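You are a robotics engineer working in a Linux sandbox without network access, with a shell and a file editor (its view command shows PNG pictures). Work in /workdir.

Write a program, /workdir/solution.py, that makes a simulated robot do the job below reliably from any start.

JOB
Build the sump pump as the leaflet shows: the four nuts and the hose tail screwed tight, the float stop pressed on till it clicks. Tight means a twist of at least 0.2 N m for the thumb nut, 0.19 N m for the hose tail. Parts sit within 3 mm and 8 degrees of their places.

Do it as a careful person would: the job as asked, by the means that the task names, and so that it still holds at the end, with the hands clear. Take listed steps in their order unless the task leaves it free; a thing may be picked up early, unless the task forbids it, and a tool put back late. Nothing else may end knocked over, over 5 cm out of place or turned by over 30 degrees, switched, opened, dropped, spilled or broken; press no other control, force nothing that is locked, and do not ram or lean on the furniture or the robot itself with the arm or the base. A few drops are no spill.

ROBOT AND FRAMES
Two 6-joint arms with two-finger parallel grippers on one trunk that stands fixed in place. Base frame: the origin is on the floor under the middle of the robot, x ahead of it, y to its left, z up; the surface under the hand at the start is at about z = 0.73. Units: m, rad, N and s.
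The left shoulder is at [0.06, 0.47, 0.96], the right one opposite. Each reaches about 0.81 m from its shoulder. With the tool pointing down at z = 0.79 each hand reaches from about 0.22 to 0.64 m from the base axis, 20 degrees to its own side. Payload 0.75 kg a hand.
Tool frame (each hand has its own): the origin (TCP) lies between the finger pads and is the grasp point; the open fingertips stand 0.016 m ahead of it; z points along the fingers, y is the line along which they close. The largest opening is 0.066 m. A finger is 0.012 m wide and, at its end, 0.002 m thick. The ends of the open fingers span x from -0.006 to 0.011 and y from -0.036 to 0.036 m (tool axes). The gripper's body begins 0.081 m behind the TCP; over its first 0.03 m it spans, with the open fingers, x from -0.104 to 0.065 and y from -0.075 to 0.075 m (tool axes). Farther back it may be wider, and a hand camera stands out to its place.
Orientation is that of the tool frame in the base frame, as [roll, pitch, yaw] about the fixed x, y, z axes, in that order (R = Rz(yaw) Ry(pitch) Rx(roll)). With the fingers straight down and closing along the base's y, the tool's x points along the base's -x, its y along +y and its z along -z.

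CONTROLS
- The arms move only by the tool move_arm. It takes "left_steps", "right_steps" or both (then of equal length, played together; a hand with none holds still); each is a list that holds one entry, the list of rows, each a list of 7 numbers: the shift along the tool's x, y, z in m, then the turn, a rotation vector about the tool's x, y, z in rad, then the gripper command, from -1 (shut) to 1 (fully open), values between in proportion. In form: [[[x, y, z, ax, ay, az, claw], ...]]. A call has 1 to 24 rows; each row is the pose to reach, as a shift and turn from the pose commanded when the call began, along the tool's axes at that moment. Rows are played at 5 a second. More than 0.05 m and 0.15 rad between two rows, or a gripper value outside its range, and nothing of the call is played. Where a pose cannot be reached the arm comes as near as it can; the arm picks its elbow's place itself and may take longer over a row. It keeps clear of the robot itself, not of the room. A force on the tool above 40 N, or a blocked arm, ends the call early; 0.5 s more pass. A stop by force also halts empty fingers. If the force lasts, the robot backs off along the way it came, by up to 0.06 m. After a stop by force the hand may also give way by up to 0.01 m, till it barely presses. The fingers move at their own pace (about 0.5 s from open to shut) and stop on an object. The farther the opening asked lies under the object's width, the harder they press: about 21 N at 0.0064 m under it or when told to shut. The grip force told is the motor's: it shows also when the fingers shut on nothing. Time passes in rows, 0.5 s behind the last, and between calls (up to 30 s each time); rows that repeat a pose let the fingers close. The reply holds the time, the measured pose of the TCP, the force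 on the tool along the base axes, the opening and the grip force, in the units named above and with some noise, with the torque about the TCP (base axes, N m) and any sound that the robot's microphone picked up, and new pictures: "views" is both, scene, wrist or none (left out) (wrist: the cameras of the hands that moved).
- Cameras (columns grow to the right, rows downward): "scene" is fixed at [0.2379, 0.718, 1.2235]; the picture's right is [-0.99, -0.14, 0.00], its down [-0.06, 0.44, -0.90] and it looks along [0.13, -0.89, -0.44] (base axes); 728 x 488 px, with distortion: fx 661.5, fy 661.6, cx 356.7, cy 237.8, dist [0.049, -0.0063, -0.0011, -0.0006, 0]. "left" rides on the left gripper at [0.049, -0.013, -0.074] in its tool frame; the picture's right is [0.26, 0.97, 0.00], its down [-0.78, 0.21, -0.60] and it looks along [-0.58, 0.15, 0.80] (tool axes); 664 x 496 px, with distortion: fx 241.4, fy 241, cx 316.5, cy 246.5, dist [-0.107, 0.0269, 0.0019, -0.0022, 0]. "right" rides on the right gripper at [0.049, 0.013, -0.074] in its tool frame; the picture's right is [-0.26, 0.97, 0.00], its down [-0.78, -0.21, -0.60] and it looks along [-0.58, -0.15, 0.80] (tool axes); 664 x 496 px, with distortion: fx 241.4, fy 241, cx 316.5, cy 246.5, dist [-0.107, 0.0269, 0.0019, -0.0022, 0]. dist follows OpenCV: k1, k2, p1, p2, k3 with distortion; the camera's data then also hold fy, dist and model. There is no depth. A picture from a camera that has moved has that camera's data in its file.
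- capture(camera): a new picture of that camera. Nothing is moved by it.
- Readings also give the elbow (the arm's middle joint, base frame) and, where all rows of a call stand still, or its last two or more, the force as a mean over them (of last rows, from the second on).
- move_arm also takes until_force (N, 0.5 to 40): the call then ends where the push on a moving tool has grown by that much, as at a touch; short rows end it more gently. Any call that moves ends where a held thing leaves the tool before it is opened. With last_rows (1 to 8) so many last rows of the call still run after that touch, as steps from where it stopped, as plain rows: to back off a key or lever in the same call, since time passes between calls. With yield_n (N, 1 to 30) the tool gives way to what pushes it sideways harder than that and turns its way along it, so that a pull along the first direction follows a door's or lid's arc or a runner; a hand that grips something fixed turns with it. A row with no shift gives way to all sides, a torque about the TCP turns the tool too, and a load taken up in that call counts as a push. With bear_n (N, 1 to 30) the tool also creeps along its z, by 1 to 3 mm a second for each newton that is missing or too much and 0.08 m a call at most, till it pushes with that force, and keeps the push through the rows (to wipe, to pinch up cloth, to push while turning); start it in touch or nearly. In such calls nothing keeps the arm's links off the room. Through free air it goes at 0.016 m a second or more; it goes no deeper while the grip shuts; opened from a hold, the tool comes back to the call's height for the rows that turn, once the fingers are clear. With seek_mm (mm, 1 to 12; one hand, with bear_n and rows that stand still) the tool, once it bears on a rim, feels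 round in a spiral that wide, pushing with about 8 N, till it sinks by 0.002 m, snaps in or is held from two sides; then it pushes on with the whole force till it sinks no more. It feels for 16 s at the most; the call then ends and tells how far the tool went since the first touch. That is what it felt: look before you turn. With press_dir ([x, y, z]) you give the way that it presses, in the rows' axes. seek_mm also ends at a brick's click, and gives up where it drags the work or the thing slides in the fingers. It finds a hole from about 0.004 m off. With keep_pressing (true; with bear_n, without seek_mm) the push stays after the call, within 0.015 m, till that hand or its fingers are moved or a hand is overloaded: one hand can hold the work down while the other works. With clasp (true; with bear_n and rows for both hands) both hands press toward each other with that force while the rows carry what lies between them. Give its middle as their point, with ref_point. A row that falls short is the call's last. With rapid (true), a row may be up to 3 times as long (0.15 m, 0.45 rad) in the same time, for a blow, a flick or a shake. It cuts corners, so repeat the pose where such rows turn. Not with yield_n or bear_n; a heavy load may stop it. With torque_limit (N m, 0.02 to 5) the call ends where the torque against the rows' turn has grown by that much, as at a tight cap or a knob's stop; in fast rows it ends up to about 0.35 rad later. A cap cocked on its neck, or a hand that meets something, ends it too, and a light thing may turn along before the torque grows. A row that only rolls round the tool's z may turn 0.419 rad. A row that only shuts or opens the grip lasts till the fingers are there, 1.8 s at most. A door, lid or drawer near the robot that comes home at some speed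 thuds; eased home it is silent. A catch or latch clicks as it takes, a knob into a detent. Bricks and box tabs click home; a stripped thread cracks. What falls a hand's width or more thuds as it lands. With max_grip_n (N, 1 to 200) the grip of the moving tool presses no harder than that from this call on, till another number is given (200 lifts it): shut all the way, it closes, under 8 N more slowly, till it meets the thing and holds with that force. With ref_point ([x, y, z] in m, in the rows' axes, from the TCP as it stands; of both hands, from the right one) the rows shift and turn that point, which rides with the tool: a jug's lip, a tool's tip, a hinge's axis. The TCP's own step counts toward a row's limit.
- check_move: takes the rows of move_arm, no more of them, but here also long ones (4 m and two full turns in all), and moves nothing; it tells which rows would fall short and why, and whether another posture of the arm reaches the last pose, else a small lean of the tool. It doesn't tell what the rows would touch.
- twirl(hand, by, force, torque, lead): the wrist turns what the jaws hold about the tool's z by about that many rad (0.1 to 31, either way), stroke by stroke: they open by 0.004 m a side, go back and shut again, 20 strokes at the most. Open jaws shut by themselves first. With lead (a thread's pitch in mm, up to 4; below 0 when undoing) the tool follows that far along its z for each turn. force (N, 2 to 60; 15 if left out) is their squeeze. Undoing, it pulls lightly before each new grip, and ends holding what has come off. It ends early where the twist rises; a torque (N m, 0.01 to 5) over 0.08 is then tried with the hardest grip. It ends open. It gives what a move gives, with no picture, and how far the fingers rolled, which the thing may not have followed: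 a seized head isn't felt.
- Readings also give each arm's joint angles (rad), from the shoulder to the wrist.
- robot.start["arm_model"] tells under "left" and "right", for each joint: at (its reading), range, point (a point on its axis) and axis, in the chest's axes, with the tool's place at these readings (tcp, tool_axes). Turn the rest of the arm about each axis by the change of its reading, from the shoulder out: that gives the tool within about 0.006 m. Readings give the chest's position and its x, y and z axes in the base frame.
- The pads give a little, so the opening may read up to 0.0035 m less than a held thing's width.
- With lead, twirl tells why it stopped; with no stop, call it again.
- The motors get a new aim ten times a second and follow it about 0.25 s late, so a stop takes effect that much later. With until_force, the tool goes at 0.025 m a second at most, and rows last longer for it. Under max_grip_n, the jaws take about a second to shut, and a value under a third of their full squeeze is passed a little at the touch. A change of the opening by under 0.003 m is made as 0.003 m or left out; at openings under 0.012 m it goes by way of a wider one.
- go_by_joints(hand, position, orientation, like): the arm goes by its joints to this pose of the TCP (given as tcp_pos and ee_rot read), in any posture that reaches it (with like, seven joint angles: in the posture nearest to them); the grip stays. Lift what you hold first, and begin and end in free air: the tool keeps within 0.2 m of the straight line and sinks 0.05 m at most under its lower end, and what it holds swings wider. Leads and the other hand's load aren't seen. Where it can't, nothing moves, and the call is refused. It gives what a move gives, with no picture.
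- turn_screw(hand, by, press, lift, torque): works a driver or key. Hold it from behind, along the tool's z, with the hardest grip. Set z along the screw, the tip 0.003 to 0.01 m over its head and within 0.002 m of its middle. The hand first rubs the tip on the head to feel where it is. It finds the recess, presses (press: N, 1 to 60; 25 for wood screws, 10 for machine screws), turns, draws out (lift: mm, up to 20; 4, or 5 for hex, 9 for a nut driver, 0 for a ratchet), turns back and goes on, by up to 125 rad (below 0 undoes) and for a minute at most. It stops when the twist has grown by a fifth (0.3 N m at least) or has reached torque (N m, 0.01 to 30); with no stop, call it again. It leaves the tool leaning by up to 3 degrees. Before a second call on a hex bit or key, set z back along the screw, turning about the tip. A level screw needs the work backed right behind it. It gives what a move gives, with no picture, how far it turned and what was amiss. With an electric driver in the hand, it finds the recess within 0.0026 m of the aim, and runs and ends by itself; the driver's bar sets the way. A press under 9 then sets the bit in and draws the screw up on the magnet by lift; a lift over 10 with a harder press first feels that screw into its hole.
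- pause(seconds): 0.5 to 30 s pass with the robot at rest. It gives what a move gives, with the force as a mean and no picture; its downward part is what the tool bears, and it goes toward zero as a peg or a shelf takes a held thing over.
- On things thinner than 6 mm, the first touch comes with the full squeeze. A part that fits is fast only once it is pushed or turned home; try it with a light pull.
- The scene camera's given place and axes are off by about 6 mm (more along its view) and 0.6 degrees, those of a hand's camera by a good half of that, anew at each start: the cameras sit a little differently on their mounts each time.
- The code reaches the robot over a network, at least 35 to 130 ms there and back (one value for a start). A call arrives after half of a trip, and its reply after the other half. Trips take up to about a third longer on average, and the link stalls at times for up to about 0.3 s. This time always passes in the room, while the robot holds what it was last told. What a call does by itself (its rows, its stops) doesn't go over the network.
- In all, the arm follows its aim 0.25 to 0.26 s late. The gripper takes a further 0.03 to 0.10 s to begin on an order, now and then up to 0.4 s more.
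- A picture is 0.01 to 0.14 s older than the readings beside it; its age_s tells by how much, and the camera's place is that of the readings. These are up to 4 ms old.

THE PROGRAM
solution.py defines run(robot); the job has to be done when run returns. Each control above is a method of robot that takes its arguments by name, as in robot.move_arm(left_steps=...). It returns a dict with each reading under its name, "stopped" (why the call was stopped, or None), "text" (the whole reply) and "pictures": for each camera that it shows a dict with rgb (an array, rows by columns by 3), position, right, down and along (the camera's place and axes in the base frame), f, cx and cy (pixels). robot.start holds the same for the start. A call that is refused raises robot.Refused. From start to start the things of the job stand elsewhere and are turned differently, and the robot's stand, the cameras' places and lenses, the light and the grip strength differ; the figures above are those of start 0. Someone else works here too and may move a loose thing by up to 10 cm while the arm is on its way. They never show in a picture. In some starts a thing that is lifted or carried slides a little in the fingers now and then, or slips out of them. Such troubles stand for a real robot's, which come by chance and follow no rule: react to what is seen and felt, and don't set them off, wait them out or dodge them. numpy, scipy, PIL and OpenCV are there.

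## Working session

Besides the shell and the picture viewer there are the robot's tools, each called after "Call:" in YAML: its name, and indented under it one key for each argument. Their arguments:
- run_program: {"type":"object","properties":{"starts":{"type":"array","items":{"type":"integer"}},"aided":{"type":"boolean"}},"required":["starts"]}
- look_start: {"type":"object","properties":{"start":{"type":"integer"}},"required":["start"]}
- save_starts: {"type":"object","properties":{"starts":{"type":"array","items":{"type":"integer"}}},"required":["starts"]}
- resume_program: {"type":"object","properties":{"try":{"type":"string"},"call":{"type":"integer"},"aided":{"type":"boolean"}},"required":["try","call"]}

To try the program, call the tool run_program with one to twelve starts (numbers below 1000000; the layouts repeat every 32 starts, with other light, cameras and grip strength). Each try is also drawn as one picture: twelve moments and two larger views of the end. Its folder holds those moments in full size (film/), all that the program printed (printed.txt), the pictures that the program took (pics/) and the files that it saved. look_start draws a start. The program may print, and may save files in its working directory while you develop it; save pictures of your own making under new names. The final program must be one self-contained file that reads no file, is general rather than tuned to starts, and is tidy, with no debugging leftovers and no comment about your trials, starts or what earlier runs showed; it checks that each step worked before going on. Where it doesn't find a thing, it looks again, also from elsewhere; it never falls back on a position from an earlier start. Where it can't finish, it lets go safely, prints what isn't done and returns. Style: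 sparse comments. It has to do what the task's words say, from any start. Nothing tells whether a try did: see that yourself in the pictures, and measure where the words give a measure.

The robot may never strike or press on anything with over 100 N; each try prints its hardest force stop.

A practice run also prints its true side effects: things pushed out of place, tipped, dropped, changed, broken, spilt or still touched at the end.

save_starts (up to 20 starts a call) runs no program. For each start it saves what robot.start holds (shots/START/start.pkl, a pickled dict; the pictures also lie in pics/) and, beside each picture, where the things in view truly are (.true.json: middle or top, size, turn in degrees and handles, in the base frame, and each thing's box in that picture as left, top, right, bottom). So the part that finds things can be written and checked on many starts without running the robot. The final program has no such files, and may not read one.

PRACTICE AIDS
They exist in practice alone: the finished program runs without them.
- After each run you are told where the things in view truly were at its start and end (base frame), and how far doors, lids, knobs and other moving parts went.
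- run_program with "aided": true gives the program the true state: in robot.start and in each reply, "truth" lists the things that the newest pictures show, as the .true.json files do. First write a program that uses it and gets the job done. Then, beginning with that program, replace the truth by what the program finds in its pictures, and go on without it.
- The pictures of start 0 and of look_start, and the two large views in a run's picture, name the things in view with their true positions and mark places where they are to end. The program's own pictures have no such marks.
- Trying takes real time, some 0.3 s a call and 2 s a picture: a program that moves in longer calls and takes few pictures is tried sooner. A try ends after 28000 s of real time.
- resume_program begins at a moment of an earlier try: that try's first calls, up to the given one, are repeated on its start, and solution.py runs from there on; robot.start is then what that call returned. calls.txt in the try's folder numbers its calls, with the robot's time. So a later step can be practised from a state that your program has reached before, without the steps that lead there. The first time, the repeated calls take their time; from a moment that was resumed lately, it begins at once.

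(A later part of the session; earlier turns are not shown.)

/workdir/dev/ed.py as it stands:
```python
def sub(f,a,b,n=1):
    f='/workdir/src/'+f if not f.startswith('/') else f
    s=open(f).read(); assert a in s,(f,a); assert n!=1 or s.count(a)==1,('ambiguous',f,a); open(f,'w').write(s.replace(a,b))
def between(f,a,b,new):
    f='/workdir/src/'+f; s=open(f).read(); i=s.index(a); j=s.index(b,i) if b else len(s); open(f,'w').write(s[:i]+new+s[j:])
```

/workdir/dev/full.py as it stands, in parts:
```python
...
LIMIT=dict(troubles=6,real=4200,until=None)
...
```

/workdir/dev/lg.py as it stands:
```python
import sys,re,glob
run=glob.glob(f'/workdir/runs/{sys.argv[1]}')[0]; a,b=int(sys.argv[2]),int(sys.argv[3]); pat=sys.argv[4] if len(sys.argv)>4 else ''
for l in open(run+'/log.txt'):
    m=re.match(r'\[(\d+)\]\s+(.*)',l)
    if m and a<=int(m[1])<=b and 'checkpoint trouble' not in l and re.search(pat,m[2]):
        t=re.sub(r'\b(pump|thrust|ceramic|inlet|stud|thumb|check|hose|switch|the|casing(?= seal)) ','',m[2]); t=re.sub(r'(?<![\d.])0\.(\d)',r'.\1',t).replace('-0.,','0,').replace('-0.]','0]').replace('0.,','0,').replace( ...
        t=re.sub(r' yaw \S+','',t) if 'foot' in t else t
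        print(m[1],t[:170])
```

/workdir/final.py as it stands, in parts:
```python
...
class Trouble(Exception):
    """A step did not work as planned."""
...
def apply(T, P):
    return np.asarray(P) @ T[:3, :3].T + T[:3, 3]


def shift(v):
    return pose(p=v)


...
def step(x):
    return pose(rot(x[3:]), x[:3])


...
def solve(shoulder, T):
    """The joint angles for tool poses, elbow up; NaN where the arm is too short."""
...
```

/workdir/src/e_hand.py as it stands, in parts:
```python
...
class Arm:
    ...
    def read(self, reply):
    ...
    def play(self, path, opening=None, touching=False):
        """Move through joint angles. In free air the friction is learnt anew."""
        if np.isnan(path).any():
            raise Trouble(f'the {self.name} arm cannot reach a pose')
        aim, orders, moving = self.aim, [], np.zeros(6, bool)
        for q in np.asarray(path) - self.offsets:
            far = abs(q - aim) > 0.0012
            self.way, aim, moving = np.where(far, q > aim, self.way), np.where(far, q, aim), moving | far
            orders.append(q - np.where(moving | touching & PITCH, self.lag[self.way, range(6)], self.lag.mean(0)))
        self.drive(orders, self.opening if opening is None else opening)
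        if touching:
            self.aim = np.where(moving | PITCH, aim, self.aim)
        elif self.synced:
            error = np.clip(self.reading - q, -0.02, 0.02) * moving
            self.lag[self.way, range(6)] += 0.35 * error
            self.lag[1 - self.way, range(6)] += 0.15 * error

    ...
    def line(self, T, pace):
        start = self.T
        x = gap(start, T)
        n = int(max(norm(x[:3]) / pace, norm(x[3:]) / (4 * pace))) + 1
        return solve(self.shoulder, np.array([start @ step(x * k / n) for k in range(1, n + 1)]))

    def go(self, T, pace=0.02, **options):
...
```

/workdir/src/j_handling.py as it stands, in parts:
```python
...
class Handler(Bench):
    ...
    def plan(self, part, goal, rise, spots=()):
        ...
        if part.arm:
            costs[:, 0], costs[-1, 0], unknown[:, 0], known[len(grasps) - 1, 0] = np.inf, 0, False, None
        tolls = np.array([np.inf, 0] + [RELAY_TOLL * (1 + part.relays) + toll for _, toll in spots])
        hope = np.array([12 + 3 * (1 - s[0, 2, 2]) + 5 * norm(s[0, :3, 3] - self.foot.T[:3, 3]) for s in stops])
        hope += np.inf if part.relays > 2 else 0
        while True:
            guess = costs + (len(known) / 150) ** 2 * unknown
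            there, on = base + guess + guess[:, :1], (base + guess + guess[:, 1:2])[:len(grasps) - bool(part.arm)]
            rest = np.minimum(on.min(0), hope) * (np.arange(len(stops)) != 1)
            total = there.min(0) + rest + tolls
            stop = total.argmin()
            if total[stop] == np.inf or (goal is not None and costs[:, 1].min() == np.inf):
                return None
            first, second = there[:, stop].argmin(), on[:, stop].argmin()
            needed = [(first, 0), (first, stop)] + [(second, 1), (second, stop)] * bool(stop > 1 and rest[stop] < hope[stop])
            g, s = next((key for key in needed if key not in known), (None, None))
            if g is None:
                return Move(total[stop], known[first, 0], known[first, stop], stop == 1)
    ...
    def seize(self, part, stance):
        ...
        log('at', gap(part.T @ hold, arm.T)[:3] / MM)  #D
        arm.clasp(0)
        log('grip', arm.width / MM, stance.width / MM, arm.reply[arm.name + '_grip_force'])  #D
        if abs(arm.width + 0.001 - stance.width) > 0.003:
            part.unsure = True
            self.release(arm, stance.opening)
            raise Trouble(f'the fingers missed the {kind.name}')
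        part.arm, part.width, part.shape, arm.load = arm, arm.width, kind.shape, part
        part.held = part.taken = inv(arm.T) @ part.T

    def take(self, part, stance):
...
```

```bash
cd /workdir; export OMP_NUM_THREADS=1 OPENBLAS_NUM_THREADS=1; cat > /tmp/e.py <<'E'
exec(open('/workdir/dev/ed.py').read())
sub('j_handling.py',"""        part.held = part.taken = inv(arm.T) @ part.T
""","""        held = inv(arm.T) @ part.T
        part.held = part.taken = shift(-Y * apply(held @ hold, TIP)) @ held
""")
sub('j_handling.py',"""            rest = np.minimum(on.min(0), hope) * (np.arange(len(stops)) != 1)
""","""            rest = np.where(np.arange(len(stops)) == 1, 0, np.minimum(on.min(0), hope))
""")
E
python3 /tmp/e.py; python3 dev/sum.py 041; python3 dev/lg.py 041_start40 0 2000 'TROUBLE|PLAN' | head -40
```

```text
041_start34 last 18stop@1218 t1880 real3026 cpu90 | 01screen@149:w 04impeller@291:T240(the impeller is not where it was),insp245,w 07washer@423:w,w,T399(the stud washer does not go in),w,w 11nut@621:4/41/-0.3 12nut@729:4/40/-0.8 13nut@863:4/59/-0.8 14nut@968:4/40/0.2 15valve@1049:NOPLAN,T974(no way was found to move the check valve),R,w 16tail@1135:R,4/10/-0.1 18stop@1218:h1213(snap) | 
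041_start36 last 18stop@1323 t2150 real3241 cpu116 | 06motor@345:T321(the pump motor has to be aimed anew),w 07washer@409:R,w 08washer@439:w 11nut@601:!585,T585(the right arm: stopped in row 4 (right hand): the held thing l),0/1/-0.1 12nut@728:!615,T615(the left arm: stopped in row 10 (left hand): the held thing le),w,4/38/0.5 13nut@849:R,3/31/-0.3 14nut@1060:insp857,insp862,w,4/58/-0.3 15valve@1126:R 16tail@1194:3/11/-0.4 17float@1269:R 18stop@1323:w,h1322(snap) | 
041_start37 last 01screen@125 t207 real270 cpu20 |  | T138(the fingers missed the thrust bush),T158(the right arm cannot reach a pose),T163(the thrust bush has to be aimed anew),w,w,chk,chk,T197(the thrust bush fell off),T199(the thrust bush is not where it was),insp203,T253(the thrust bush is not where it was),insp258,insp305,insp309,T316(the thrust bush is not where it was),insp322,T375(the thrust bush is not where it was),ABORT
041_start40 last 18stop@1061 t1617 real2726 cpu81 | 00shaft@90:w 02bush@173:T143(the left arm cannot reach a pose) 03casing@216:w 04impeller@263:w 09washer@416:chk 11nut@547:4/38/-0.2 12nut@648:3/36/0.0 13nut@747:4/37/-0.3 14nut@848:4/38/-0.8 15valve@917:R,w 16tail@982:4/10/0.3 18stop@1061:h1057(snap) | 
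041_start43 last 15valve@1088 t1712 real2695 cpu93 | 00shaft@90:w,w 02bush@203:T169(the thrust bush does not go in),T173(the thrust bush has to be aimed anew) 03casing@361:w,w,T237(the pump casing does not go in),w,w,T262(the pump casing does not go in),w,w,T282(the pump casing does not go in),w,w,T304(the pump casing does not go in),w,w,T326(the pump casing does not go in),w,w 04impeller@420:insp365 06motor@493:w,w 07washer@523:w 08washer@586:R,w,w 11nut@749:4/38/-0.9 12nut@850:4/39/-0.2 13nut@940:0/35/-0.0 14nut@1055:4/40/-0.7 | T1099(the hose tail is not where it was),ABORT
041_start44 last 02bush@200 t315 real456 cpu39 | 02bush@200:R | T217(the pump was not seen well),T222(the pump was not seen well),T227(the pump was not seen well),T233(the pump was not seen well),T239(the pump was not seen well),T244(the pump was not seen well),T249(the pump was not seen well),T254(the pump was not seen well),ABORT
041_start45 last 18stop@1110 t1777 real2679 cpu79 | 02bush@225:R 11nut@609:4/38/-0.5 12nut@717:4/40/0.5 13nut@821:4/38/0.5 14nut@927:4/38/-0.2 16tail@1026:4/10/-0.3 18stop@1110:h1105(snap) | 
041_start47 last 05seal@324 t461 real675 cpu30 | 00shaft@106:w 02bush@186:w,w 04impeller@291:w,w,T261(the impeller does not go in) | insp333,insp352,insp394,T394(the pump motor was not found),insp413,insp455,T455(the pump motor was not found),insp474,insp516,T516(the pump motor was not found),insp535,insp577,T577(the pump motor was not found),insp596,insp638,T638(the pump motor was not found),insp657,insp699,T699(the pump motor was not found),insp718,insp760,T760(the pump motor was not found),ABORT
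041_start55 last 15valve@1148 t1761 real2946 cpu94 | 03casing@251:R 04impeller@294:w 05seal@330:w 06motor@399:!349,T349(the right arm: stopped in row 10 (right hand): the held thing ),w 07washer@447:w,w,T428(the stud washer does not go in),w 08washer@491:T461(the stud washer has to be aimed anew),T467(the pump was not seen well),w,w 10washer@585:R 11nut@751:4/84/-0.7 12nut@849:4/37/0.0 13nut@950:4/38/-0.6 14nut@1088:w,4/47/-0.9 15valve@1148:R | R,!1227,T1227(the right arm: stopped in row 1 (right hand): the held thing l),T1233(the pump was not seen well),!1243,T1243(the right arm: stopped in row 16 (right hand): the held thing ),T1249(the pump was not seen well),ABORT
041_start56 last 04impeller@273 t431 real559 cpu27 | 02bush@189:w 03casing@232:T204(the pump casing has to be aimed anew) | T300(the casing seal does not go in),!310,T310(the right arm: stopped in row 1 (right hand): the held thing l),T358(the casing seal was not found),T403(the casing seal was not found),T448(the casing seal was not found),T493(the casing seal was not found),T538(the casing seal was not found),ABORT
041_start59 last 01screen@133 t232 real323 cpu25 | 00shaft@92:w,w | T145(the thrust bush is not seen in the fingers),R,!173,T173(the right arm: stopped in row 1 (right hand): the force on the),NOPLAN,T187(the impeller is not seen in the fingers),R,NOPLAN,R,NOPLAN,T234(the impeller is not seen in the fingers),R,NOPLAN,NOPLAN,T260(no way was found to move the thrust bush),insp260,insp262,insp264,insp274,insp274,insp306,insp308,insp308,T308(the thrust bush was not found),insp312,insp312,insp322,insp322,insp354,h357(thud, thud,),T359(the thrust bush is not where it was),insp363,insp365,insp365,insp373,insp373,insp406,insp406,insp406,T406(the thrust bush was not found),ABORT
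041_start61 last 18stop@1386 t2155 real3315 cpu132 | 01screen@124:w 02bush@199:T161(the thrust bush does not go in),T164(the thrust bush has to be aimed anew) 03casing@249:w,w,w,w 07washer@391:w 09washer@448:w 10washer@536:NOPLAN,R,T479(the stud washer is not where it was),insp486,T492(the stud washer is not where it was),insp496,insp500,w 11nut@632:4/38/-0.4 12nut@743:4/40/-0.9 13nut@860:w,4/36/-0.2 14nut@972:4/40/0.2 15valve@1244:R,R,R,R,R,T1113(the check valve could not be brought to its place),R,R,R,!1204,T1204(the right arm: out of reach),w,w 16tail@1308:4/11/-0.3 18stop@1386:h1382(snap) | 
55 PLAN shaft .6 direct take left .3 at [545.,82.6,742.] grasp 12 lean 12 w 8 put left .0 at [353.9,-8.4,757.8] grasp 12 lean 12 w 8
67 PLAN shaft .0 direct take - put left .0 at [353.9,-8.4,757.8] grasp 11 lean 11 w 7
90 PLAN screen .0 direct take left .0 at [353.,123.1,742.1] grasp 0 lean 0 w 58 put left .0 at [354.5,-8.9,754.8] grasp 0 lean 0 w 58
100 PLAN screen .0 direct take - put left .0 at [354.5,-8.9,754.8] grasp 0 lean 0 w 57
130 PLAN bush 2.3 direct take left 1.0 at [585.1,62.4,741.1] grasp 24 lean 24 w 17 put left .7 at [354.4,-9.1,771.9] grasp 24 lean 24 w 17
141 PLAN bush .8 direct take - put left .8 at [354.4,-9.1,771.9] grasp 25 lean 25 w 15
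143 TROUBLE left arm cannot reach a pose
143 PLAN bush .9 direct take - put left .9 at [354.1,-8.7,772.5] grasp 25 lean 26 w 15
173 PLAN casing .2 direct take left .1 at [583.9,366.4,743.] grasp 0 lean 0 w 8 put left .1 at [354.9,-8.8,772.1] grasp 0 lean 0 w 8
183 PLAN casing .1 direct take - put left .1 at [354.9,-8.8,772.1] grasp 0 lean 0 w 7
221 PLAN impeller .0 direct take right .0 at [281.1,-195.5,741.] grasp 0 lean 0 w 25 put right .0 at [353.6,-8.2,780.8] grasp 0 lean 1 w 25
231 PLAN impeller .0 direct take - put right .0 at [353.6,-8.2,780.8] grasp 0 lean 1 w 24
263 PLAN seal .1 direct take right .1 at [541.,-127.6,752.5] grasp 0 lean 0 w 5 put right .0 at [354.9,-8.8,827.3] grasp 0 lean 0 w 5
273 PLAN seal .1 direct take - put right .1 at [354.9,-8.8,827.3] grasp 2 lean 2 w 4
295 PLAN motor .1 direct take right .0 at [529.,-308.2,742.3] grasp 0 lean 0 w 58 put right .1 at [353.6,-7.8,796.4] grasp 0 lean 0 w 58
305 PLAN motor .1 direct take - put right .1 at [353.6,-7.8,796.4] grasp 0 lean 0 w 58
330 PLAN washer .8 direct take left .0 at [344.2,192.7,749.6] grasp 5 lean 5 w 18 put left .6 at [311.8,-60,807.6] grasp 5 lean 5 w 18
340 PLAN washer .5 direct take - put left .5 at [311.8,-60,807.6] grasp 7 lean 7 w 17
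357 PLAN washer .5 direct take left .0 at [398.3,245.3,749.9] grasp 0 lean 0 w 18 put left .5 at [395.6,42.,807.9] grasp 0 lean 0 w 18
368 PLAN washer .4 direct take - put left .4 at [395.6,42.,807.9] grasp 2 lean 2 w 16
386 PLAN washer 2.3 direct take left .0 at [398.8,193.,749.8] grasp 12 lean 12 w 18 put left 1.5 at [404.9,-51.2,807.7] grasp 12 lean 12 w 18
396 PLAN washer 1.5 direct take - put left 1.5 at [404.9,-51.2,807.7] grasp 12 lean 12 w 17
416 PLAN washer .6 direct take left .0 at [343.8,244.9,749.9] grasp 0 lean 0 w 18 put left .6 at [302.4,34.2,807.9] grasp 0 lean 0 w 18
427 PLAN washer .4 direct take - put left .4 at [302.4,34.2,807.9] grasp 1 lean 2 w 17
446 PLAN nut .1 direct take right .0 at [413.,-265.,741.3] grasp 0 lean 0 w 26 put right .1 at [311.4,-59.8,809.9] grasp 0 lean 0 w 26
458 PLAN nut .1 direct take - put right .1 at [311.4,-59.8,809.9] grasp 1 lean 2 w 25
547 PLAN nut .1 direct take left .0 at [444.3,126.5,741.2] grasp 0 lean 0 w 26 put left .1 at [395.8,42.8,810.4] grasp 0 lean 0 w 26
559 PLAN nut .1 direct take - put left .1 at [395.8,42.8,810.4] grasp 1 lean 1 w 24
648 PLAN nut .1 direct take right .0 at [354.4,-182.6,741.] grasp 0 lean 0 w 26 put right .1 at [404.4,-50,809.7] grasp 0 lean 0 w 26
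660 PLAN nut .1 direct take - put right .1 at [404.4,-50,809.7] grasp 0 lean 1 w 25
747 PLAN nut 1.4 direct take right .3 at [565.9,-14.6,741.1] grasp 36 lean 36 w 26 put right .2 at [302.2,34.5,810.] grasp 36 lean 36 w 26
756 PLAN nut .2 direct take - put right .2 at [302.2,34.5,810.] grasp 36 lean 36 w 25
854 PLAN valve 9.0 relay take left 1.1 at [258.9,123.7,740.] grasp 110 lean 6 w 10 put left .2 at [532.9,246.,751.7] grasp 110 lean 20 w 10
866 PLAN valve 6.4 relay take - put left .2 at [531.9,366.,751.7] grasp 108 lean 18 w 9
883 PLAN valve 4.2 direct take left 1.3 at [530.8,367.1,752.2] grasp 48 lean 55 w 10 put left 1.7 at [266.1,-16.1,792.2] grasp 48 lean 48 w 10
893 PLAN valve 1.8 direct take - put left 1.8 at [266.1,-16.1,792.2] grasp 48 lean 48 w 9
917 PLAN tail .0 direct take left .0 at [470.3,187.1,741.1] grasp 0 lean 0 w 41 put left .0 at [266.1,-16.7,810.1] grasp 0 lean 0 w 41
928 PLAN tail .0 direct take - put left .0 at [266.1,-16.7,810.1] grasp 0 lean 0 w 41
982 PLAN float 1.3 direct take right .2 at [369.7,-322.8,740.9] grasp 24 lean 24 w 42 put right .2 at [450.2,2.9,761.] grasp 24 lean 24 w 42
993 PLAN float .1 direct take - put right .1 at [450.2,2.9,761.] grasp 24 lean 24 w 40
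```

```bash
cd /workdir; cat > /tmp/e.py <<'E'
exec(open('/workdir/dev/ed.py').read())
sub('e_hand.py',"""        return solve(self.shoulder, np.array([start @ step(x * k / n) for k in range(1, n + 1)]))
""","""        return solve(self.shoulder, np.array([start @ step(x * k / n) for k in range(1, n + 1)]))
""")
sub('e_hand.py',"""        if np.isnan(path).any():
            raise Trouble(f'the {self.name} arm cannot reach a pose')
        aim, orders, moving = self.aim, [], np.zeros(6, bool)
        for q in np.asarray(path) - self.offsets:
""","""        if np.isnan(path[-1]).any():
            raise Trouble(f'the {self.name} arm cannot reach a pose')
        aim, orders, moving = self.aim, [], np.zeros(6, bool)
        for q in (q - self.offsets for q in path if not np.isnan(q).any()):
""")
E
python3 /tmp/e.py; cat > solution.py <<'E'
exec(open('/workdir/dev/full.py').read())
LIMIT.update(troubles=8,real=4200)
E
python3 -c "exec(open('/workdir/solution.py').read())" && python3 dev/lg.py 041_start40 141 146
```

```text
141 see bush .72 47 col .81 [.5,1.3,.7] [.2,1.1,.1] e -.6,.2,.3 tilt 1.5/1
141 PLAN bush .8 direct take - put left .8 at [354.4,-9.1,771.9] grasp 25 lean 25 w 15
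143 see bush .66 48 col .96 [-.1,0,0.] [.1,.1,0.] e -.4,-1.6,-.5 tilt .4/1
143 see foot .62 588 col .95 [.1,-.3,1.3] [-.2,.1,.1] e -1.8,-.4,1.3 tilt .3/0
143 see shaft .88 47 col .99 [0,0,0] [.5,.6,0.] e -2.2,.4,.7 tilt .9/0
143 TROUBLE left arm cannot reach a pose
143 PLAN bush .9 direct take - put left .9 at [354.1,-8.7,772.5] grasp 25 lean 26 w 15
145 see bush .65 49 col .94 [0,-.2,0.] [.1,-.3,0] e -.5,-1.5,-.2 tilt 1.1/2
145 see foot .61 581 col .95 [-.4,.1,1.1] [-.1,.2,-.1] e -1.5,-.5,1.1 tilt .3/0
145 see shaft .89 49 col .99 [0,-.1,0] [.4,.8,0] e -2.0,.3,.6 tilt 1.0/0
```

Call:
run_program:
  starts: [65,69,74,76,78,79,82,84,87,88,91,94]
  aided: true

```text
start 65: the program ran to its end; ended at 1230 s after 601 calls; force stops 0; side effects: none; picture: runs/043_start65/film.png
truly, at the start (base frame, m): pump foot middle [0.402, -0.032, 0.794], turned -90.0 degrees; inlet screen middle [0.524, 0.08, 0.75], turned 148.0 degrees; ceramic shaft middle [0.547, 0.022, 0.779], turned -90.0 degrees; thrust bush middle [0.299, 0.166, 0.746], turned -25.0 degrees; pump casing middle [0.517, 0.257, 0.764], turned 73.0 degrees; impeller middle [0.519, -0.099, 0.764], turned 45.0 degrees; casing seal middle [0.541, -0.188, 0.754], turned -90.0 degrees; pump motor middle [0.512, -0.354, 0.781], turned -132.0 degrees; stud washer middle [0.403, 0.135, 0.751], turned -90.0 degrees; stud washer middle [0.403, 0.187, 0.751], turned -90.0 degrees; stud washer middle [0.348, 0.135, 0.751], turned -90.0 degrees; stud washer middle [0.348, 0.187, 0.751], turned -90.0 degrees; check valve middle [0.304, 0.1, 0.759], turned -1.0 degrees; switch float middle [0.331, -0.422, 0.76], turned -15.0 degrees; thumb nut middle [0.259, -0.141, 0.739], turned -144.0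 degrees; thumb nut middle [0.26, -0.013, 0.743], turned 90.0 degrees
truly, at the end (base frame, m): pump foot middle [0.402, -0.032, 0.794], turned -90.0 degrees; inlet screen middle [0.402, -0.038, 0.762], turned 148.0 degrees; ceramic shaft middle [0.438, 0.005, 0.758], turned -153.0 degrees; pump casing middle [0.401, -0.062, 0.794], turned -90.0 degrees; impeller middle [0.4, -0.029, 0.802], turned 60.0 degrees; casing seal middle [0.541, -0.188, 0.754], turned -90.0 degrees; pump motor middle [0.512, -0.354, 0.781], turned -132.0 degrees; stud washer middle [0.403, 0.135, 0.751], turned -90.0 degrees; stud washer middle [0.403, 0.187, 0.751], turned -90.0 degrees; stud washer middle [0.348, 0.135, 0.751], turned -90.0 degrees; stud washer middle [0.348, 0.187, 0.751], turned -90.0 degrees; check valve middle [0.304, 0.1, 0.759], turned -1.0 degrees; switch float middle [0.331, -0.422, 0.76], turned -15.0 degrees; thumb nut middle [0.259, -0.141, 0.739], turned -144.0 degrees; thumb nut middle [0.26, -0.013, 0.743], turned 90.0 degrees; thumb nut middle [0.285, -0.2, 0.749], turned 144.0 degrees
abort trouble601

start 69: the program ran to its end; ended at 1874 s after 1274 calls; force stops 0; side effects: none; picture: runs/043_start69/film.png
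truly, at the start (base frame, m): pump foot middle [0.453, -0.175, 0.794], turned -90.0 degrees; inlet screen middle [0.329, -0.089, 0.75], turned 39.0 degrees; ceramic shaft middle [0.598, -0.12, 0.779], turned -90.0 degrees; thrust bush middle [0.601, -0.328, 0.746], turned 19.0 degrees; pump casing middle [0.558, 0.095, 0.764], turned -90.0 degrees; impeller middle [0.617, -0.18, 0.764], turned 38.0 degrees; casing seal middle [0.593, -0.33, 0.754], turned -90.0 degrees; pump motor middle [0.596, -0.506, 0.781], turned -93.0 degrees; stud washer middle [0.453, -0.008, 0.751], turned -90.0 degrees; stud washer middle [0.453, 0.044, 0.751], turned -90.0 degrees; stud washer middle [0.398, -0.008, 0.751], turned -90.0 degrees; stud washer middle [0.398, 0.044, 0.751], turned -90.0 degrees; check valve middle [0.401, 0.181, 0.759], turned -103.0 degrees; switch float middle [0.433, -0.616, 0.751], turned -2.0 degrees; thumb nut middle [0.551, -0.212, 0.749], turned -106.0 degrees; thumb nut middle [0.627, -0.266, 0.749], turned -88.0 degrees
truly, at the end (base frame, m): pump foot middle [0.454, -0.175, 0.794], turned -91.0 degrees; inlet screen middle [0.455, -0.18, 0.762], turned 24.0 degrees; pump casing middle [0.455, -0.206, 0.794], turned -91.0 degrees; pump motor middle [0.454, -0.18, 0.835], turned -91.0 degrees; stud washer middle [0.502, -0.133, 0.803], turned -91.0 degrees; stud washer middle [0.407, -0.226, 0.803], turned -61.0 degrees; stud washer middle [0.408, -0.132, 0.803], turned -166.0 degrees; check valve middle [0.454, -0.268, 0.809], turned -147.0 degrees; switch float middle [0.456, -0.081, 0.78], turned -34.0 degrees; thumb nut middle [0.501, -0.227, 0.811], turned 131.0 degrees; thumb nut middle [0.502, -0.133, 0.811], turned -144.0 degrees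; thumb nut middle [0.408, -0.133, 0.811], turned -96.0 degrees; thumb nut middle [0.407, -0.227, 0.811], turned 60.0 degrees; hose tail middle [0.454, -0.269, 0.828], turned 88.0 degrees; float stop middle [0.455, -0.082, 0.845], turned -78.0 degrees; sump pump board middle [0.483, -0.18, 0.742], turned -90.0 degrees
The pump is built.

start 74: the program ran to its end; ended at 1984 s after 1332 calls; force stops 0; side effects: none; picture: runs/043_start74/film.png
truly, at the start (base frame, m): pump foot middle [0.454, -0.062, 0.794], turned -86.0 degrees; inlet screen middle [0.598, 0.05, 0.75], turned -90.0 degrees; ceramic shaft middle [0.598, -0.02, 0.779], turned -90.0 degrees; thrust bush middle [0.532, -0.245, 0.746], turned 38.0 degrees; pump casing middle [0.576, 0.276, 0.764], turned -46.0 degrees; impeller middle [0.363, -0.246, 0.764], turned 92.0 degrees; casing seal middle [0.593, -0.23, 0.754], turned -90.0 degrees; pump motor middle [0.507, -0.503, 0.778], turned 50.0 degrees; stud washer middle [0.453, 0.092, 0.751], turned -90.0 degrees; stud washer middle [0.453, 0.144, 0.751], turned -90.0 degrees; stud washer middle [0.398, 0.092, 0.751], turned -90.0 degrees; stud washer middle [0.398, 0.144, 0.751], turned -90.0 degrees; check valve middle [0.56, -0.032, 0.759], turned -29.0 degrees; switch float middle [0.334, -0.428, 0.76], turned -91.0 degrees; thumb nut middle [0.326, -0.047, 0.749], turned 81.0 degrees; thumb nut middle [0.459, -0.36, 0.749], turned 119.0 degrees
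truly, at the end (base frame, m): pump foot middle [0.423, -0.086, 0.794], turned -100.0 degrees; inlet screen middle [0.422, -0.091, 0.762], turned -131.0 degrees; pump casing middle [0.417, -0.115, 0.794], turned -100.0 degrees; pump motor middle [0.422, -0.091, 0.835], turned -100.0 degrees; stud washer middle [0.368, -0.129, 0.803], turned 18.0 degrees; stud washer middle [0.476, -0.053, 0.803], turned 4.0 degrees; stud washer middle [0.46, -0.146, 0.803], turned -55.0 degrees; stud washer middle [0.384, -0.037, 0.803], turned -130.0 degrees; check valve middle [0.406, -0.178, 0.809], turned -71.0 degrees; switch float middle [0.44, 0.005, 0.78], turned -176.0 degrees; thumb nut middle [0.477, -0.053, 0.811], turned 23.0 degrees; thumb nut middle [0.46, -0.146, 0.811], turned 16.0 degrees; thumb nut middle [0.368, -0.129, 0.811], turned -130.0 degrees; thumb nut middle [0.384, -0.037, 0.811], turned -13.0 degrees; hose tail middle [0.406, -0.177, 0.828], turned 145.0 degrees; float stop middle [0.439, 0.005, 0.845], turned 44.0 degrees
The pump is built.

start 76: the program ran to its end; ended at 894 s after 534 calls; force stops 0; side effects: sp seal is still touched; picture: runs/043_start76/film.png
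truly, at the start (base frame, m): pump foot middle [0.494, 0.006, 0.794], turned -91.0 degrees; inlet screen middle [0.643, 0.127, 0.75], turned -91.0 degrees; ceramic shaft middle [0.641, 0.057, 0.779], turned -91.0 degrees; thrust bush middle [0.637, -0.267, 0.746], turned -176.0 degrees; pump casing middle [0.631, 0.326, 0.764], turned -151.0 degrees; impeller middle [0.629, -0.012, 0.764], turned -3.0 degrees; casing seal middle [0.63, -0.153, 0.754], turned -91.0 degrees; pump motor middle [0.538, -0.315, 0.781], turned 85.0 degrees; stud washer middle [0.499, 0.173, 0.751], turned -91.0 degrees; stud washer middle [0.5, 0.225, 0.751], turned -91.0 degrees; stud washer middle [0.444, 0.174, 0.751], turned -91.0 degrees; stud washer middle [0.445, 0.226, 0.751], turned -91.0 degrees; check valve middle [0.471, 0.377, 0.759], turned 91.0 degrees; switch float middle [0.362, -0.28, 0.76], turned 113.0 degrees; thumb nut middle [0.447, -0.217, 0.749], turned 139.0 degrees; thumb nut middle [0.538, -0.178, 0.749], turned -117.0 degrees
truly, at the end (base frame, m): pump foot middle [0.494, 0.005, 0.794], turned -92.0 degrees; inlet screen middle [0.494, 0.0, 0.762], turned -123.0 degrees; ceramic shaft middle [0.493, 0.0, 0.795], turned -104.0 degrees; thrust bush middle [0.493, 0.0, 0.776], turned -42.0 degrees; pump casing middle [0.494, -0.025, 0.794], turned -92.0 degrees; impeller middle [0.493, 0.001, 0.803], turned -70.0 degrees; casing seal middle [0.501, -0.004, 0.858], turned -117.0 degrees; pump motor middle [0.524, -0.237, 0.781], turned 87.0 degrees; stud washer middle [0.499, 0.173, 0.751], turned -91.0 degrees; stud washer middle [0.5, 0.225, 0.751], turned -91.0 degrees; stud washer middle [0.444, 0.174, 0.751], turned -91.0 degrees; stud washer middle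 [0.445, 0.226, 0.751], turned -91.0 degrees; check valve middle [0.471, 0.377, 0.759], turned 91.0 degrees; switch float middle [0.362, -0.28, 0.76], turned 113.0 degrees; thumb nut middle [0.447, -0.217, 0.749], turned 139.0 degrees; thumb nut middle [0.372, -0.172, 0.749], turned 31.0 degrees
abort trouble534

start 78: the program ran to its end; ended at 2153 s after 1401 calls; force stops 0; side effects: none; picture: runs/043_start78/film.png
truly, at the start (base frame, m): pump foot middle [0.481, -0.099, 0.794], turned -87.0 degrees; inlet screen middle [0.529, 0.101, 0.75], turned -173.0 degrees; ceramic shaft middle [0.622, -0.036, 0.779], turned -87.0 degrees; thrust bush middle [0.579, -0.086, 0.746], turned 113.0 degrees; pump casing middle [0.663, 0.212, 0.763], turned -87.0 degrees; impeller middle [0.488, -0.283, 0.764], turned -180.0 degrees; casing seal middle [0.629, -0.246, 0.754], turned -87.0 degrees; pump motor middle [0.644, -0.441, 0.781], turned 66.0 degrees; stud washer middle [0.472, 0.068, 0.751], turned -87.0 degrees; stud washer middle [0.469, 0.12, 0.751], turned -87.0 degrees; stud washer middle [0.417, 0.065, 0.751], turned -87.0 degrees; stud washer middle [0.414, 0.117, 0.751], turned -87.0 degrees; check valve middle [0.487, 0.246, 0.759], turned -69.0 degrees; switch float middle [0.468, -0.395, 0.76], turned 150.0 degrees; thumb nut middle [0.38, -0.09, 0.749], turned 92.0 degrees; thumb nut middle [0.353, -0.37, 0.743], turned 91.0 degrees
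truly, at the end (base frame, m): pump foot middle [0.467, -0.111, 0.794], turned -93.0 degrees; inlet screen middle [0.467, -0.117, 0.762], turned -103.0 degrees; pump casing middle [0.466, -0.142, 0.794], turned -93.0 degrees; pump motor middle [0.467, -0.116, 0.835], turned -93.0 degrees; stud washer middle [0.422, -0.067, 0.803], turned -93.0 degrees; stud washer middle [0.516, -0.072, 0.803], turned 163.0 degrees; stud washer middle [0.417, -0.16, 0.803], turned -63.0 degrees; check valve middle [0.462, -0.204, 0.809], turned -130.0 degrees; switch float middle [0.473, -0.018, 0.78], turned 42.0 degrees; thumb nut middle [0.516, -0.072, 0.811], turned 74.0 degrees; thumb nut middle [0.417, -0.16, 0.811], turned 149.0 degrees; thumb nut middle [0.422, -0.067, 0.811], turned 53.0 degrees; thumb nut middle [0.511, -0.166, 0.811], turned -156.0 degrees; hose tail middle [0.462, -0.205, 0.828], turned 78.0 degrees; float stop middle [0.472, -0.018, 0.845], turned 122.0 degrees
The pump is built.

start 79: the program ran to its end; ended at 1963 s after 1309 calls; force stops 0; side effects: none; picture: runs/043_start79/film.png
truly, at the start (base frame, m): pump foot middle [0.453, -0.075, 0.794], turned -90.0 degrees; inlet screen middle [0.597, 0.051, 0.75], turned -90.0 degrees; ceramic shaft middle [0.597, -0.019, 0.779], turned -90.0 degrees; thrust bush middle [0.623, 0.117, 0.746], turned -13.0 degrees; pump casing middle [0.485, 0.295, 0.764], turned 116.0 degrees; impeller middle [0.306, -0.299, 0.759], turned -155.0 degrees; casing seal middle [0.593, -0.229, 0.754], turned -90.0 degrees; pump motor middle [0.66, -0.386, 0.779], turned 76.0 degrees; stud washer middle [0.452, 0.092, 0.751], turned -90.0 degrees; stud washer middle [0.452, 0.144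, 0.751], turned -90.0 degrees; stud washer middle [0.397, 0.092, 0.751], turned -90.0 degrees; stud washer middle [0.397, 0.144, 0.751], turned -90.0 degrees; check valve middle [0.35, 0.139, 0.759], turned -180.0 degrees; switch float middle [0.348, -0.388, 0.76], turned 114.0 degrees; thumb nut middle [0.365, -0.451, 0.749], turned -6.0 degrees; thumb nut middle [0.329, -0.222, 0.749], turned -98.0 degrees
truly, at the end (base frame, m): pump foot middle [0.418, -0.103, 0.794], turned -92.0 degrees; inlet screen middle [0.418, -0.109, 0.762], turned -47.0 degrees; pump casing middle [0.417, -0.134, 0.794], turned -92.0 degrees; pump motor middle [0.419, -0.108, 0.835], turned -92.0 degrees; stud washer middle [0.369, -0.153, 0.803], turned 28.0 degrees; stud washer middle [0.463, -0.156, 0.803], turned -92.0 degrees; switch float middle [0.421, -0.011, 0.78], turned 142.0 degrees; thumb nut middle [0.373, -0.059, 0.811], turned 73.0 degrees; thumb nut middle [0.463, -0.157, 0.811], turned 144.0 degrees; thumb nut middle [0.369, -0.153, 0.811], turned 150.0 degrees; hose tail middle [0.415, -0.197, 0.828], turned -140.0 degrees; float stop middle [0.421, -0.01, 0.845], turned -88.0 degrees
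The pump is built.

start 82: the program ran to its end; ended at 2138 s after 1401 calls; force stops 0; side effects: none; picture: runs/043_start82/film.png
truly, at the start (base frame, m): pump foot middle [0.403, -0.075, 0.794], turned -90.0 degrees; inlet screen middle [0.529, 0.049, 0.75], turned -180.0 degrees; ceramic shaft middle [0.548, -0.02, 0.779], turned -90.0 degrees; thrust bush middle [0.31, 0.037, 0.746], turned 178.0 degrees; pump casing middle [0.519, 0.192, 0.764], turned -109.0 degrees; impeller middle [0.543, -0.14, 0.764], turned -90.0 degrees; casing seal middle [0.543, -0.23, 0.754], turned -90.0 degrees; pump motor middle [0.513, -0.365, 0.781], turned -90.0 degrees; stud washer middle [0.403, 0.092, 0.751], turned -90.0 degrees; stud washer middle [0.403, 0.144, 0.751], turned -90.0 degrees; stud washer middle [0.348, 0.092, 0.751], turned -90.0 degrees; stud washer middle [0.348, 0.144, 0.751], turned -90.0 degrees; check valve middle [0.233, 0.216, 0.737], turned -102.0 degrees; switch float middle [0.47, -0.475, 0.76], turned 127.0 degrees; thumb nut middle [0.383, -0.459, 0.749], turned 74.0 degrees; thumb nut middle [0.264, -0.221, 0.742], turned 66.0 degrees
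truly, at the end (base frame, m): pump foot middle [0.405, -0.075, 0.794], turned -91.0 degrees; inlet screen middle [0.404, -0.08, 0.762], turned 165.0 degrees; pump casing middle [0.404, -0.106, 0.794], turned -91.0 degrees; pump motor middle [0.405, -0.08, 0.835], turned -91.0 degrees; stud washer middle [0.451, -0.128, 0.803], turned -76.0 degrees; check valve middle [0.403, -0.168, 0.809], turned 83.0 degrees; switch float middle [0.405, 0.018, 0.78], turned -54.0 degrees; thumb nut middle [0.451, -0.128, 0.811], turned -7.0 degrees; thumb nut middle [0.358, -0.032, 0.811], turned -159.0 degrees; thumb nut middle [0.452, -0.034, 0.811], turned -17.0 degrees; hose tail middle [0.403, -0.169, 0.828], turned -42.0 degrees; float stop middle [0.406, 0.018, 0.845], turned -61.0 degrees
The pump is built.

start 84: the program ran to its end; ended at 2217 s after 1411 calls; force stops 0; side effects: none; picture: runs/043_start84/film.png
truly, at the start (base frame, m): pump foot middle [0.442, 0.005, 0.794], turned 154.0 degrees; inlet screen middle [0.648, 0.1, 0.75], turned -90.0 degrees; ceramic shaft middle [0.648, 0.03, 0.779], turned -90.0 degrees; thrust bush middle [0.638, -0.14, 0.746], turned 51.0 degrees; pump casing middle [0.641, 0.314, 0.764], turned 89.0 degrees; impeller middle [0.439, -0.197, 0.764], turned -119.0 degrees; casing seal middle [0.643, -0.18, 0.754], turned -90.0 degrees; pump motor middle [0.613, -0.315, 0.781], turned -90.0 degrees; stud washer middle [0.503, 0.142, 0.751], turned -90.0 degrees; stud washer middle [0.503, 0.194, 0.751], turned -90.0 degrees; stud washer middle [0.448, 0.142, 0.751], turned -90.0 degrees; stud washer middle [0.448, 0.194, 0.751], turned -90.0 degrees; check valve middle [0.378, 0.166, 0.759],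 turned 110.0 degrees; switch float middle [0.355, -0.148, 0.753], turned 169.0 degrees; thumb nut middle [0.496, -0.371, 0.749], turned 176.0 degrees; thumb nut middle [0.631, -0.404, 0.749], turned -117.0 degrees
truly, at the end (base frame, m): pump foot middle [0.438, 0.013, 0.794], turned 157.0 degrees; inlet screen middle [0.434, 0.015, 0.762], turned -52.0 degrees; pump casing middle [0.411, 0.024, 0.794], turned 157.0 degrees; pump motor middle [0.434, 0.015, 0.835], turned 157.0 degrees; stud washer middle [0.409, 0.077, 0.803], turned 67.0 degrees; stud washer middle [0.495, 0.04, 0.803], turned 22.0 degrees; check valve middle [0.353, 0.048, 0.809], turned 72.0 degrees; switch float middle [0.524, -0.024, 0.78], turned 86.0 degrees; thumb nut middle [0.495, 0.039, 0.811], turned 136.0 degrees; thumb nut middle [0.409, 0.077, 0.811], turned -85.0 degrees; thumb nut middle [0.458, -0.047, 0.811], turned -125.0 degrees; thumb nut middle [0.372, -0.01, 0.811], turned -162.0 degrees; hose tail middle [0.353, 0.049, 0.828], turned 82.0 degrees; float stop middle [0.523, -0.024, 0.845], turned -42.0 degrees
The pump is built.

start 87: the program ran to its end; ended at 667 s after 397 calls; force stops 0; side effects: none; picture: runs/043_start87/film.png
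truly, at the start (base frame, m): pump foot middle [0.46, -0.102, 0.794], turned 10.0 degrees; inlet screen middle [0.627, 0.102, 0.75], turned -17.0 degrees; ceramic shaft middle [0.648, 0.03, 0.779], turned -90.0 degrees; thrust bush middle [0.381, 0.105, 0.746], turned -31.0 degrees; pump casing middle [0.645, 0.303, 0.764], turned 129.0 degrees; impeller middle [0.659, -0.057, 0.764], turned 99.0 degrees; casing seal middle [0.643, -0.18, 0.754], turned -90.0 degrees; pump motor middle [0.63, -0.317, 0.781], turned 0.0 degrees; stud washer middle [0.503, 0.142, 0.751], turned -90.0 degrees; stud washer middle [0.503, 0.194, 0.751], turned -90.0 degrees; stud washer middle [0.448, 0.142, 0.751], turned -90.0 degrees; stud washer middle [0.448, 0.194, 0.751], turned -90.0 degrees; check valve middle [0.54, 0.132, 0.759], turned 47.0 degrees; switch float middle [0.355, -0.232, 0.753], turned -15.0 degrees; thumb nut middle [0.436, -0.444, 0.743], turned -178.0 degrees; thumb nut middle [0.418, -0.354, 0.749], turned -179.0 degrees
truly, at the end (base frame, m): pump foot middle [0.453, -0.118, 0.793], turned 5.0 degrees; ceramic shaft middle [0.459, -0.118, 0.794], turned -144.0 degrees; thrust bush middle [0.459, -0.118, 0.775], turned -40.0 degrees; pump casing middle [0.482, -0.115, 0.793], turned 5.0 degrees; impeller middle [0.459, -0.118, 0.802], turned -1.0 degrees; casing seal middle [0.461, -0.118, 0.795], turned -117.0 degrees; pump motor middle [0.63, -0.317, 0.781], turned 0.0 degrees; stud washer middle [0.503, 0.142, 0.751], turned -90.0 degrees; stud washer middle [0.503, 0.194, 0.751], turned -90.0 degrees; stud washer middle [0.448, 0.142, 0.751], turned -90.0 degrees; stud washer middle [0.448, 0.194, 0.751], turned -90.0 degrees; check valve middle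 [0.54, 0.132, 0.759], turned 47.0 degrees; switch float middle [0.354, -0.232, 0.753], turned -15.0 degrees; thumb nut middle [0.436, -0.444, 0.743], turned -178.0 degrees; thumb nut middle [0.418, -0.354, 0.749], turned -179.0 degrees; thumb nut middle [0.562, -0.224, 0.749], turned -22.0 degrees
abort trouble397

start 88: the program ran to its end; ended at 578 s after 349 calls; force stops 0; side effects: none; picture: runs/043_start88/film.png
truly, at the start (base frame, m): pump foot middle [0.491, 0.035, 0.794], turned -91.0 degrees; inlet screen middle [0.637, 0.159, 0.75], turned -91.0 degrees; ceramic shaft middle [0.637, 0.089, 0.779], turned -91.0 degrees; thrust bush middle [0.353, -0.166, 0.738], turned -91.0 degrees; pump casing middle [0.65, 0.376, 0.764], turned -61.0 degrees; impeller middle [0.631, -0.031, 0.764], turned -91.0 degrees; casing seal middle [0.63, -0.121, 0.754], turned -91.0 degrees; pump motor middle [0.657, -0.289, 0.781], turned 50.0 degrees; stud washer middle [0.493, 0.202, 0.751], turned -91.0 degrees; stud washer middle [0.493, 0.254, 0.751], turned -91.0 degrees; stud washer middle [0.438, 0.203, 0.751], turned -91.0 degrees; stud washer middle [0.438, 0.255, 0.751], turned -91.0 degrees; check valve middle [0.372, 0.244, 0.759], turned -53.0 degrees; switch float middle [0.49, -0.18, 0.76], turned -90.0 degrees; thumb nut middle [0.488, -0.241, 0.749], turned -158.0 degrees; thumb nut middle [0.378, -0.088, 0.749], turned 12.0 degrees
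truly, at the end (base frame, m): pump foot middle [0.477, 0.023, 0.794], turned -91.0 degrees; ceramic shaft middle [0.479, 0.017, 0.795], turned -93.0 degrees; pump casing middle [0.476, -0.007, 0.794], turned -91.0 degrees; impeller middle [0.479, 0.017, 0.803], turned -138.0 degrees; casing seal middle [0.48, 0.019, 0.796], turned -122.0 degrees; pump motor middle [0.657, -0.289, 0.781], turned 50.0 degrees; stud washer middle [0.493, 0.202, 0.751], turned -91.0 degrees; stud washer middle [0.493, 0.254, 0.751], turned -91.0 degrees; stud washer middle [0.438, 0.203, 0.751], turned -91.0 degrees; stud washer middle [0.438, 0.255, 0.751], turned -91.0 degrees; switch float middle [0.49, -0.18, 0.76], turned -90.0 degrees; thumb nut middle [0.488, -0.241, 0.749], turned -158.0 degrees; thumb nut middle [0.443, -0.146, 0.749], turned 27.0 degrees; thumb nut middle [0.445, -0.306, 0.749], turned -4.0 degrees; thumb nut middle [0.5, -0.128, 0.749], turned 64.0 degrees; hose tail middle [0.381, 0.372, 0.766], turned -4.0 degrees
abort trouble349

start 91: the program ran to its end; ended at 2618 s after 1554 calls; force stops 0; side effects: none; picture: runs/043_start91/film.png
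truly, at the start (base frame, m): pump foot middle [0.386, 0.036, 0.793], turned -175.0 degrees; inlet screen middle [0.597, 0.107, 0.75], turned -90.0 degrees; ceramic shaft middle [0.597, 0.037, 0.779], turned -90.0 degrees; thrust bush middle [0.507, -0.124, 0.746], turned -112.0 degrees; pump casing middle [0.496, 0.37, 0.764], turned -92.0 degrees; impeller middle [0.431, -0.087, 0.764], turned -180.0 degrees; casing seal middle [0.592, -0.173, 0.754], turned -90.0 degrees; pump motor middle [0.495, -0.432, 0.78], turned 41.0 degrees; stud washer middle [0.452, 0.149, 0.751], turned -90.0 degrees; stud washer middle [0.452, 0.201, 0.751], turned -90.0 degrees; stud washer middle [0.397, 0.149, 0.751], turned -90.0 degrees; stud washer middle [0.397, 0.201, 0.751], turned -90.0 degrees; check valve middle [0.349, 0.158, 0.759], turned 0.0 degrees; switch float middle [0.521, -0.177, 0.76], turned -21.0 degrees; thumb nut middle [0.652, -0.319, 0.739], turned -9.0 degrees; thumb nut middle [0.307, -0.204, 0.743], turned 94.0 degrees
truly, at the end (base frame, m): pump foot middle [0.383, 0.035, 0.793], turned -177.0 degrees; inlet screen middle [0.379, 0.034, 0.761], turned -118.0 degrees; pump casing middle [0.353, 0.032, 0.792], turned -177.0 degrees; pump motor middle [0.377, 0.035, 0.833], turned -177.0 degrees; switch float middle [0.476, 0.038, 0.78], turned 26.0 degrees; thumb nut middle [0.329, 0.079, 0.808], turned -11.0 degrees; thumb nut middle [0.422, 0.083, 0.81], turned 151.0 degrees; thumb nut middle [0.427, -0.01, 0.81], turned 108.0 degrees; float stop middle [0.475, 0.039, 0.845], turned 82.0 degrees; sump pump board middle [0.482, -0.023, 0.742], turned -90.0 degrees; sump pump leaflet middle [0.768, -0.01, 0.863], turned -92.0 degrees
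abort trouble1554

start 94: the program ran to its end; ended at 1915 s after 1206 calls; force stops 0; side effects: none; picture: runs/043_start94/film.png
truly, at the start (base frame, m): pump foot middle [0.399, -0.117, 0.794], turned -91.0 degrees; inlet screen middle [0.548, -0.196, 0.75], turned 103.0 degrees; ceramic shaft middle [0.545, -0.064, 0.779], turned -91.0 degrees; thrust bush middle [0.487, 0.037, 0.746], turned -167.0 degrees; pump casing middle [0.486, 0.223, 0.764], turned 70.0 degrees; impeller middle [0.273, -0.097, 0.764], turned -175.0 degrees; casing seal middle [0.537, -0.274, 0.754], turned -91.0 degrees; pump motor middle [0.505, -0.408, 0.781], turned -91.0 degrees; stud washer middle [0.402, 0.05, 0.751], turned -91.0 degrees; stud washer middle [0.403, 0.102, 0.751], turned -91.0 degrees; stud washer middle [0.347, 0.051, 0.751], turned -91.0 degrees; stud washer middle [0.348, 0.103, 0.751], turned -91.0 degrees; check valve middle [0.231, 0.071, 0.737], turned 53.0 degrees; switch float middle [0.364, -0.481, 0.76], turned 4.0 degrees; thumb nut middle [0.441, -0.298, 0.749], turned 162.0 degrees; thumb nut middle [0.41, -0.415, 0.749], turned -65.0 degrees
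truly, at the end (base frame, m): pump foot middle [0.4, -0.117, 0.794], turned -92.0 degrees; inlet screen middle [0.399, -0.122, 0.762], turned 85.0 degrees; pump casing middle [0.399, -0.148, 0.794], turned -92.0 degrees; pump motor middle [0.4, -0.122, 0.835], turned -92.0 degrees; stud washer middle [0.448, -0.076, 0.803], turned 58.0 degrees; stud washer middle [0.354, -0.073, 0.803], turned -109.0 degrees; stud washer middle [0.446, -0.17, 0.803], turned 57.0 degrees; stud washer middle [0.352, -0.168, 0.803], turned -47.0 degrees; check valve middle [0.397, -0.21, 0.809], turned 121.0 degrees; switch float middle [0.402, -0.024, 0.78], turned 47.0 degrees; thumb nut middle [0.448, -0.076, 0.811], turned 104.0 degrees; thumb nut middle [0.354, -0.073, 0.811], turned 16.0 degrees; thumb nut middle [0.445, -0.17, 0.811], turned 74.0 degrees; thumb nut middle [0.351, -0.167, 0.811], turned -113.0 degrees; hose tail middle [0.397, -0.211, 0.828], turned 103.0 degrees; float stop middle [0.403, -0.024, 0.845], turned 101.0 degrees
The pump is built.
```

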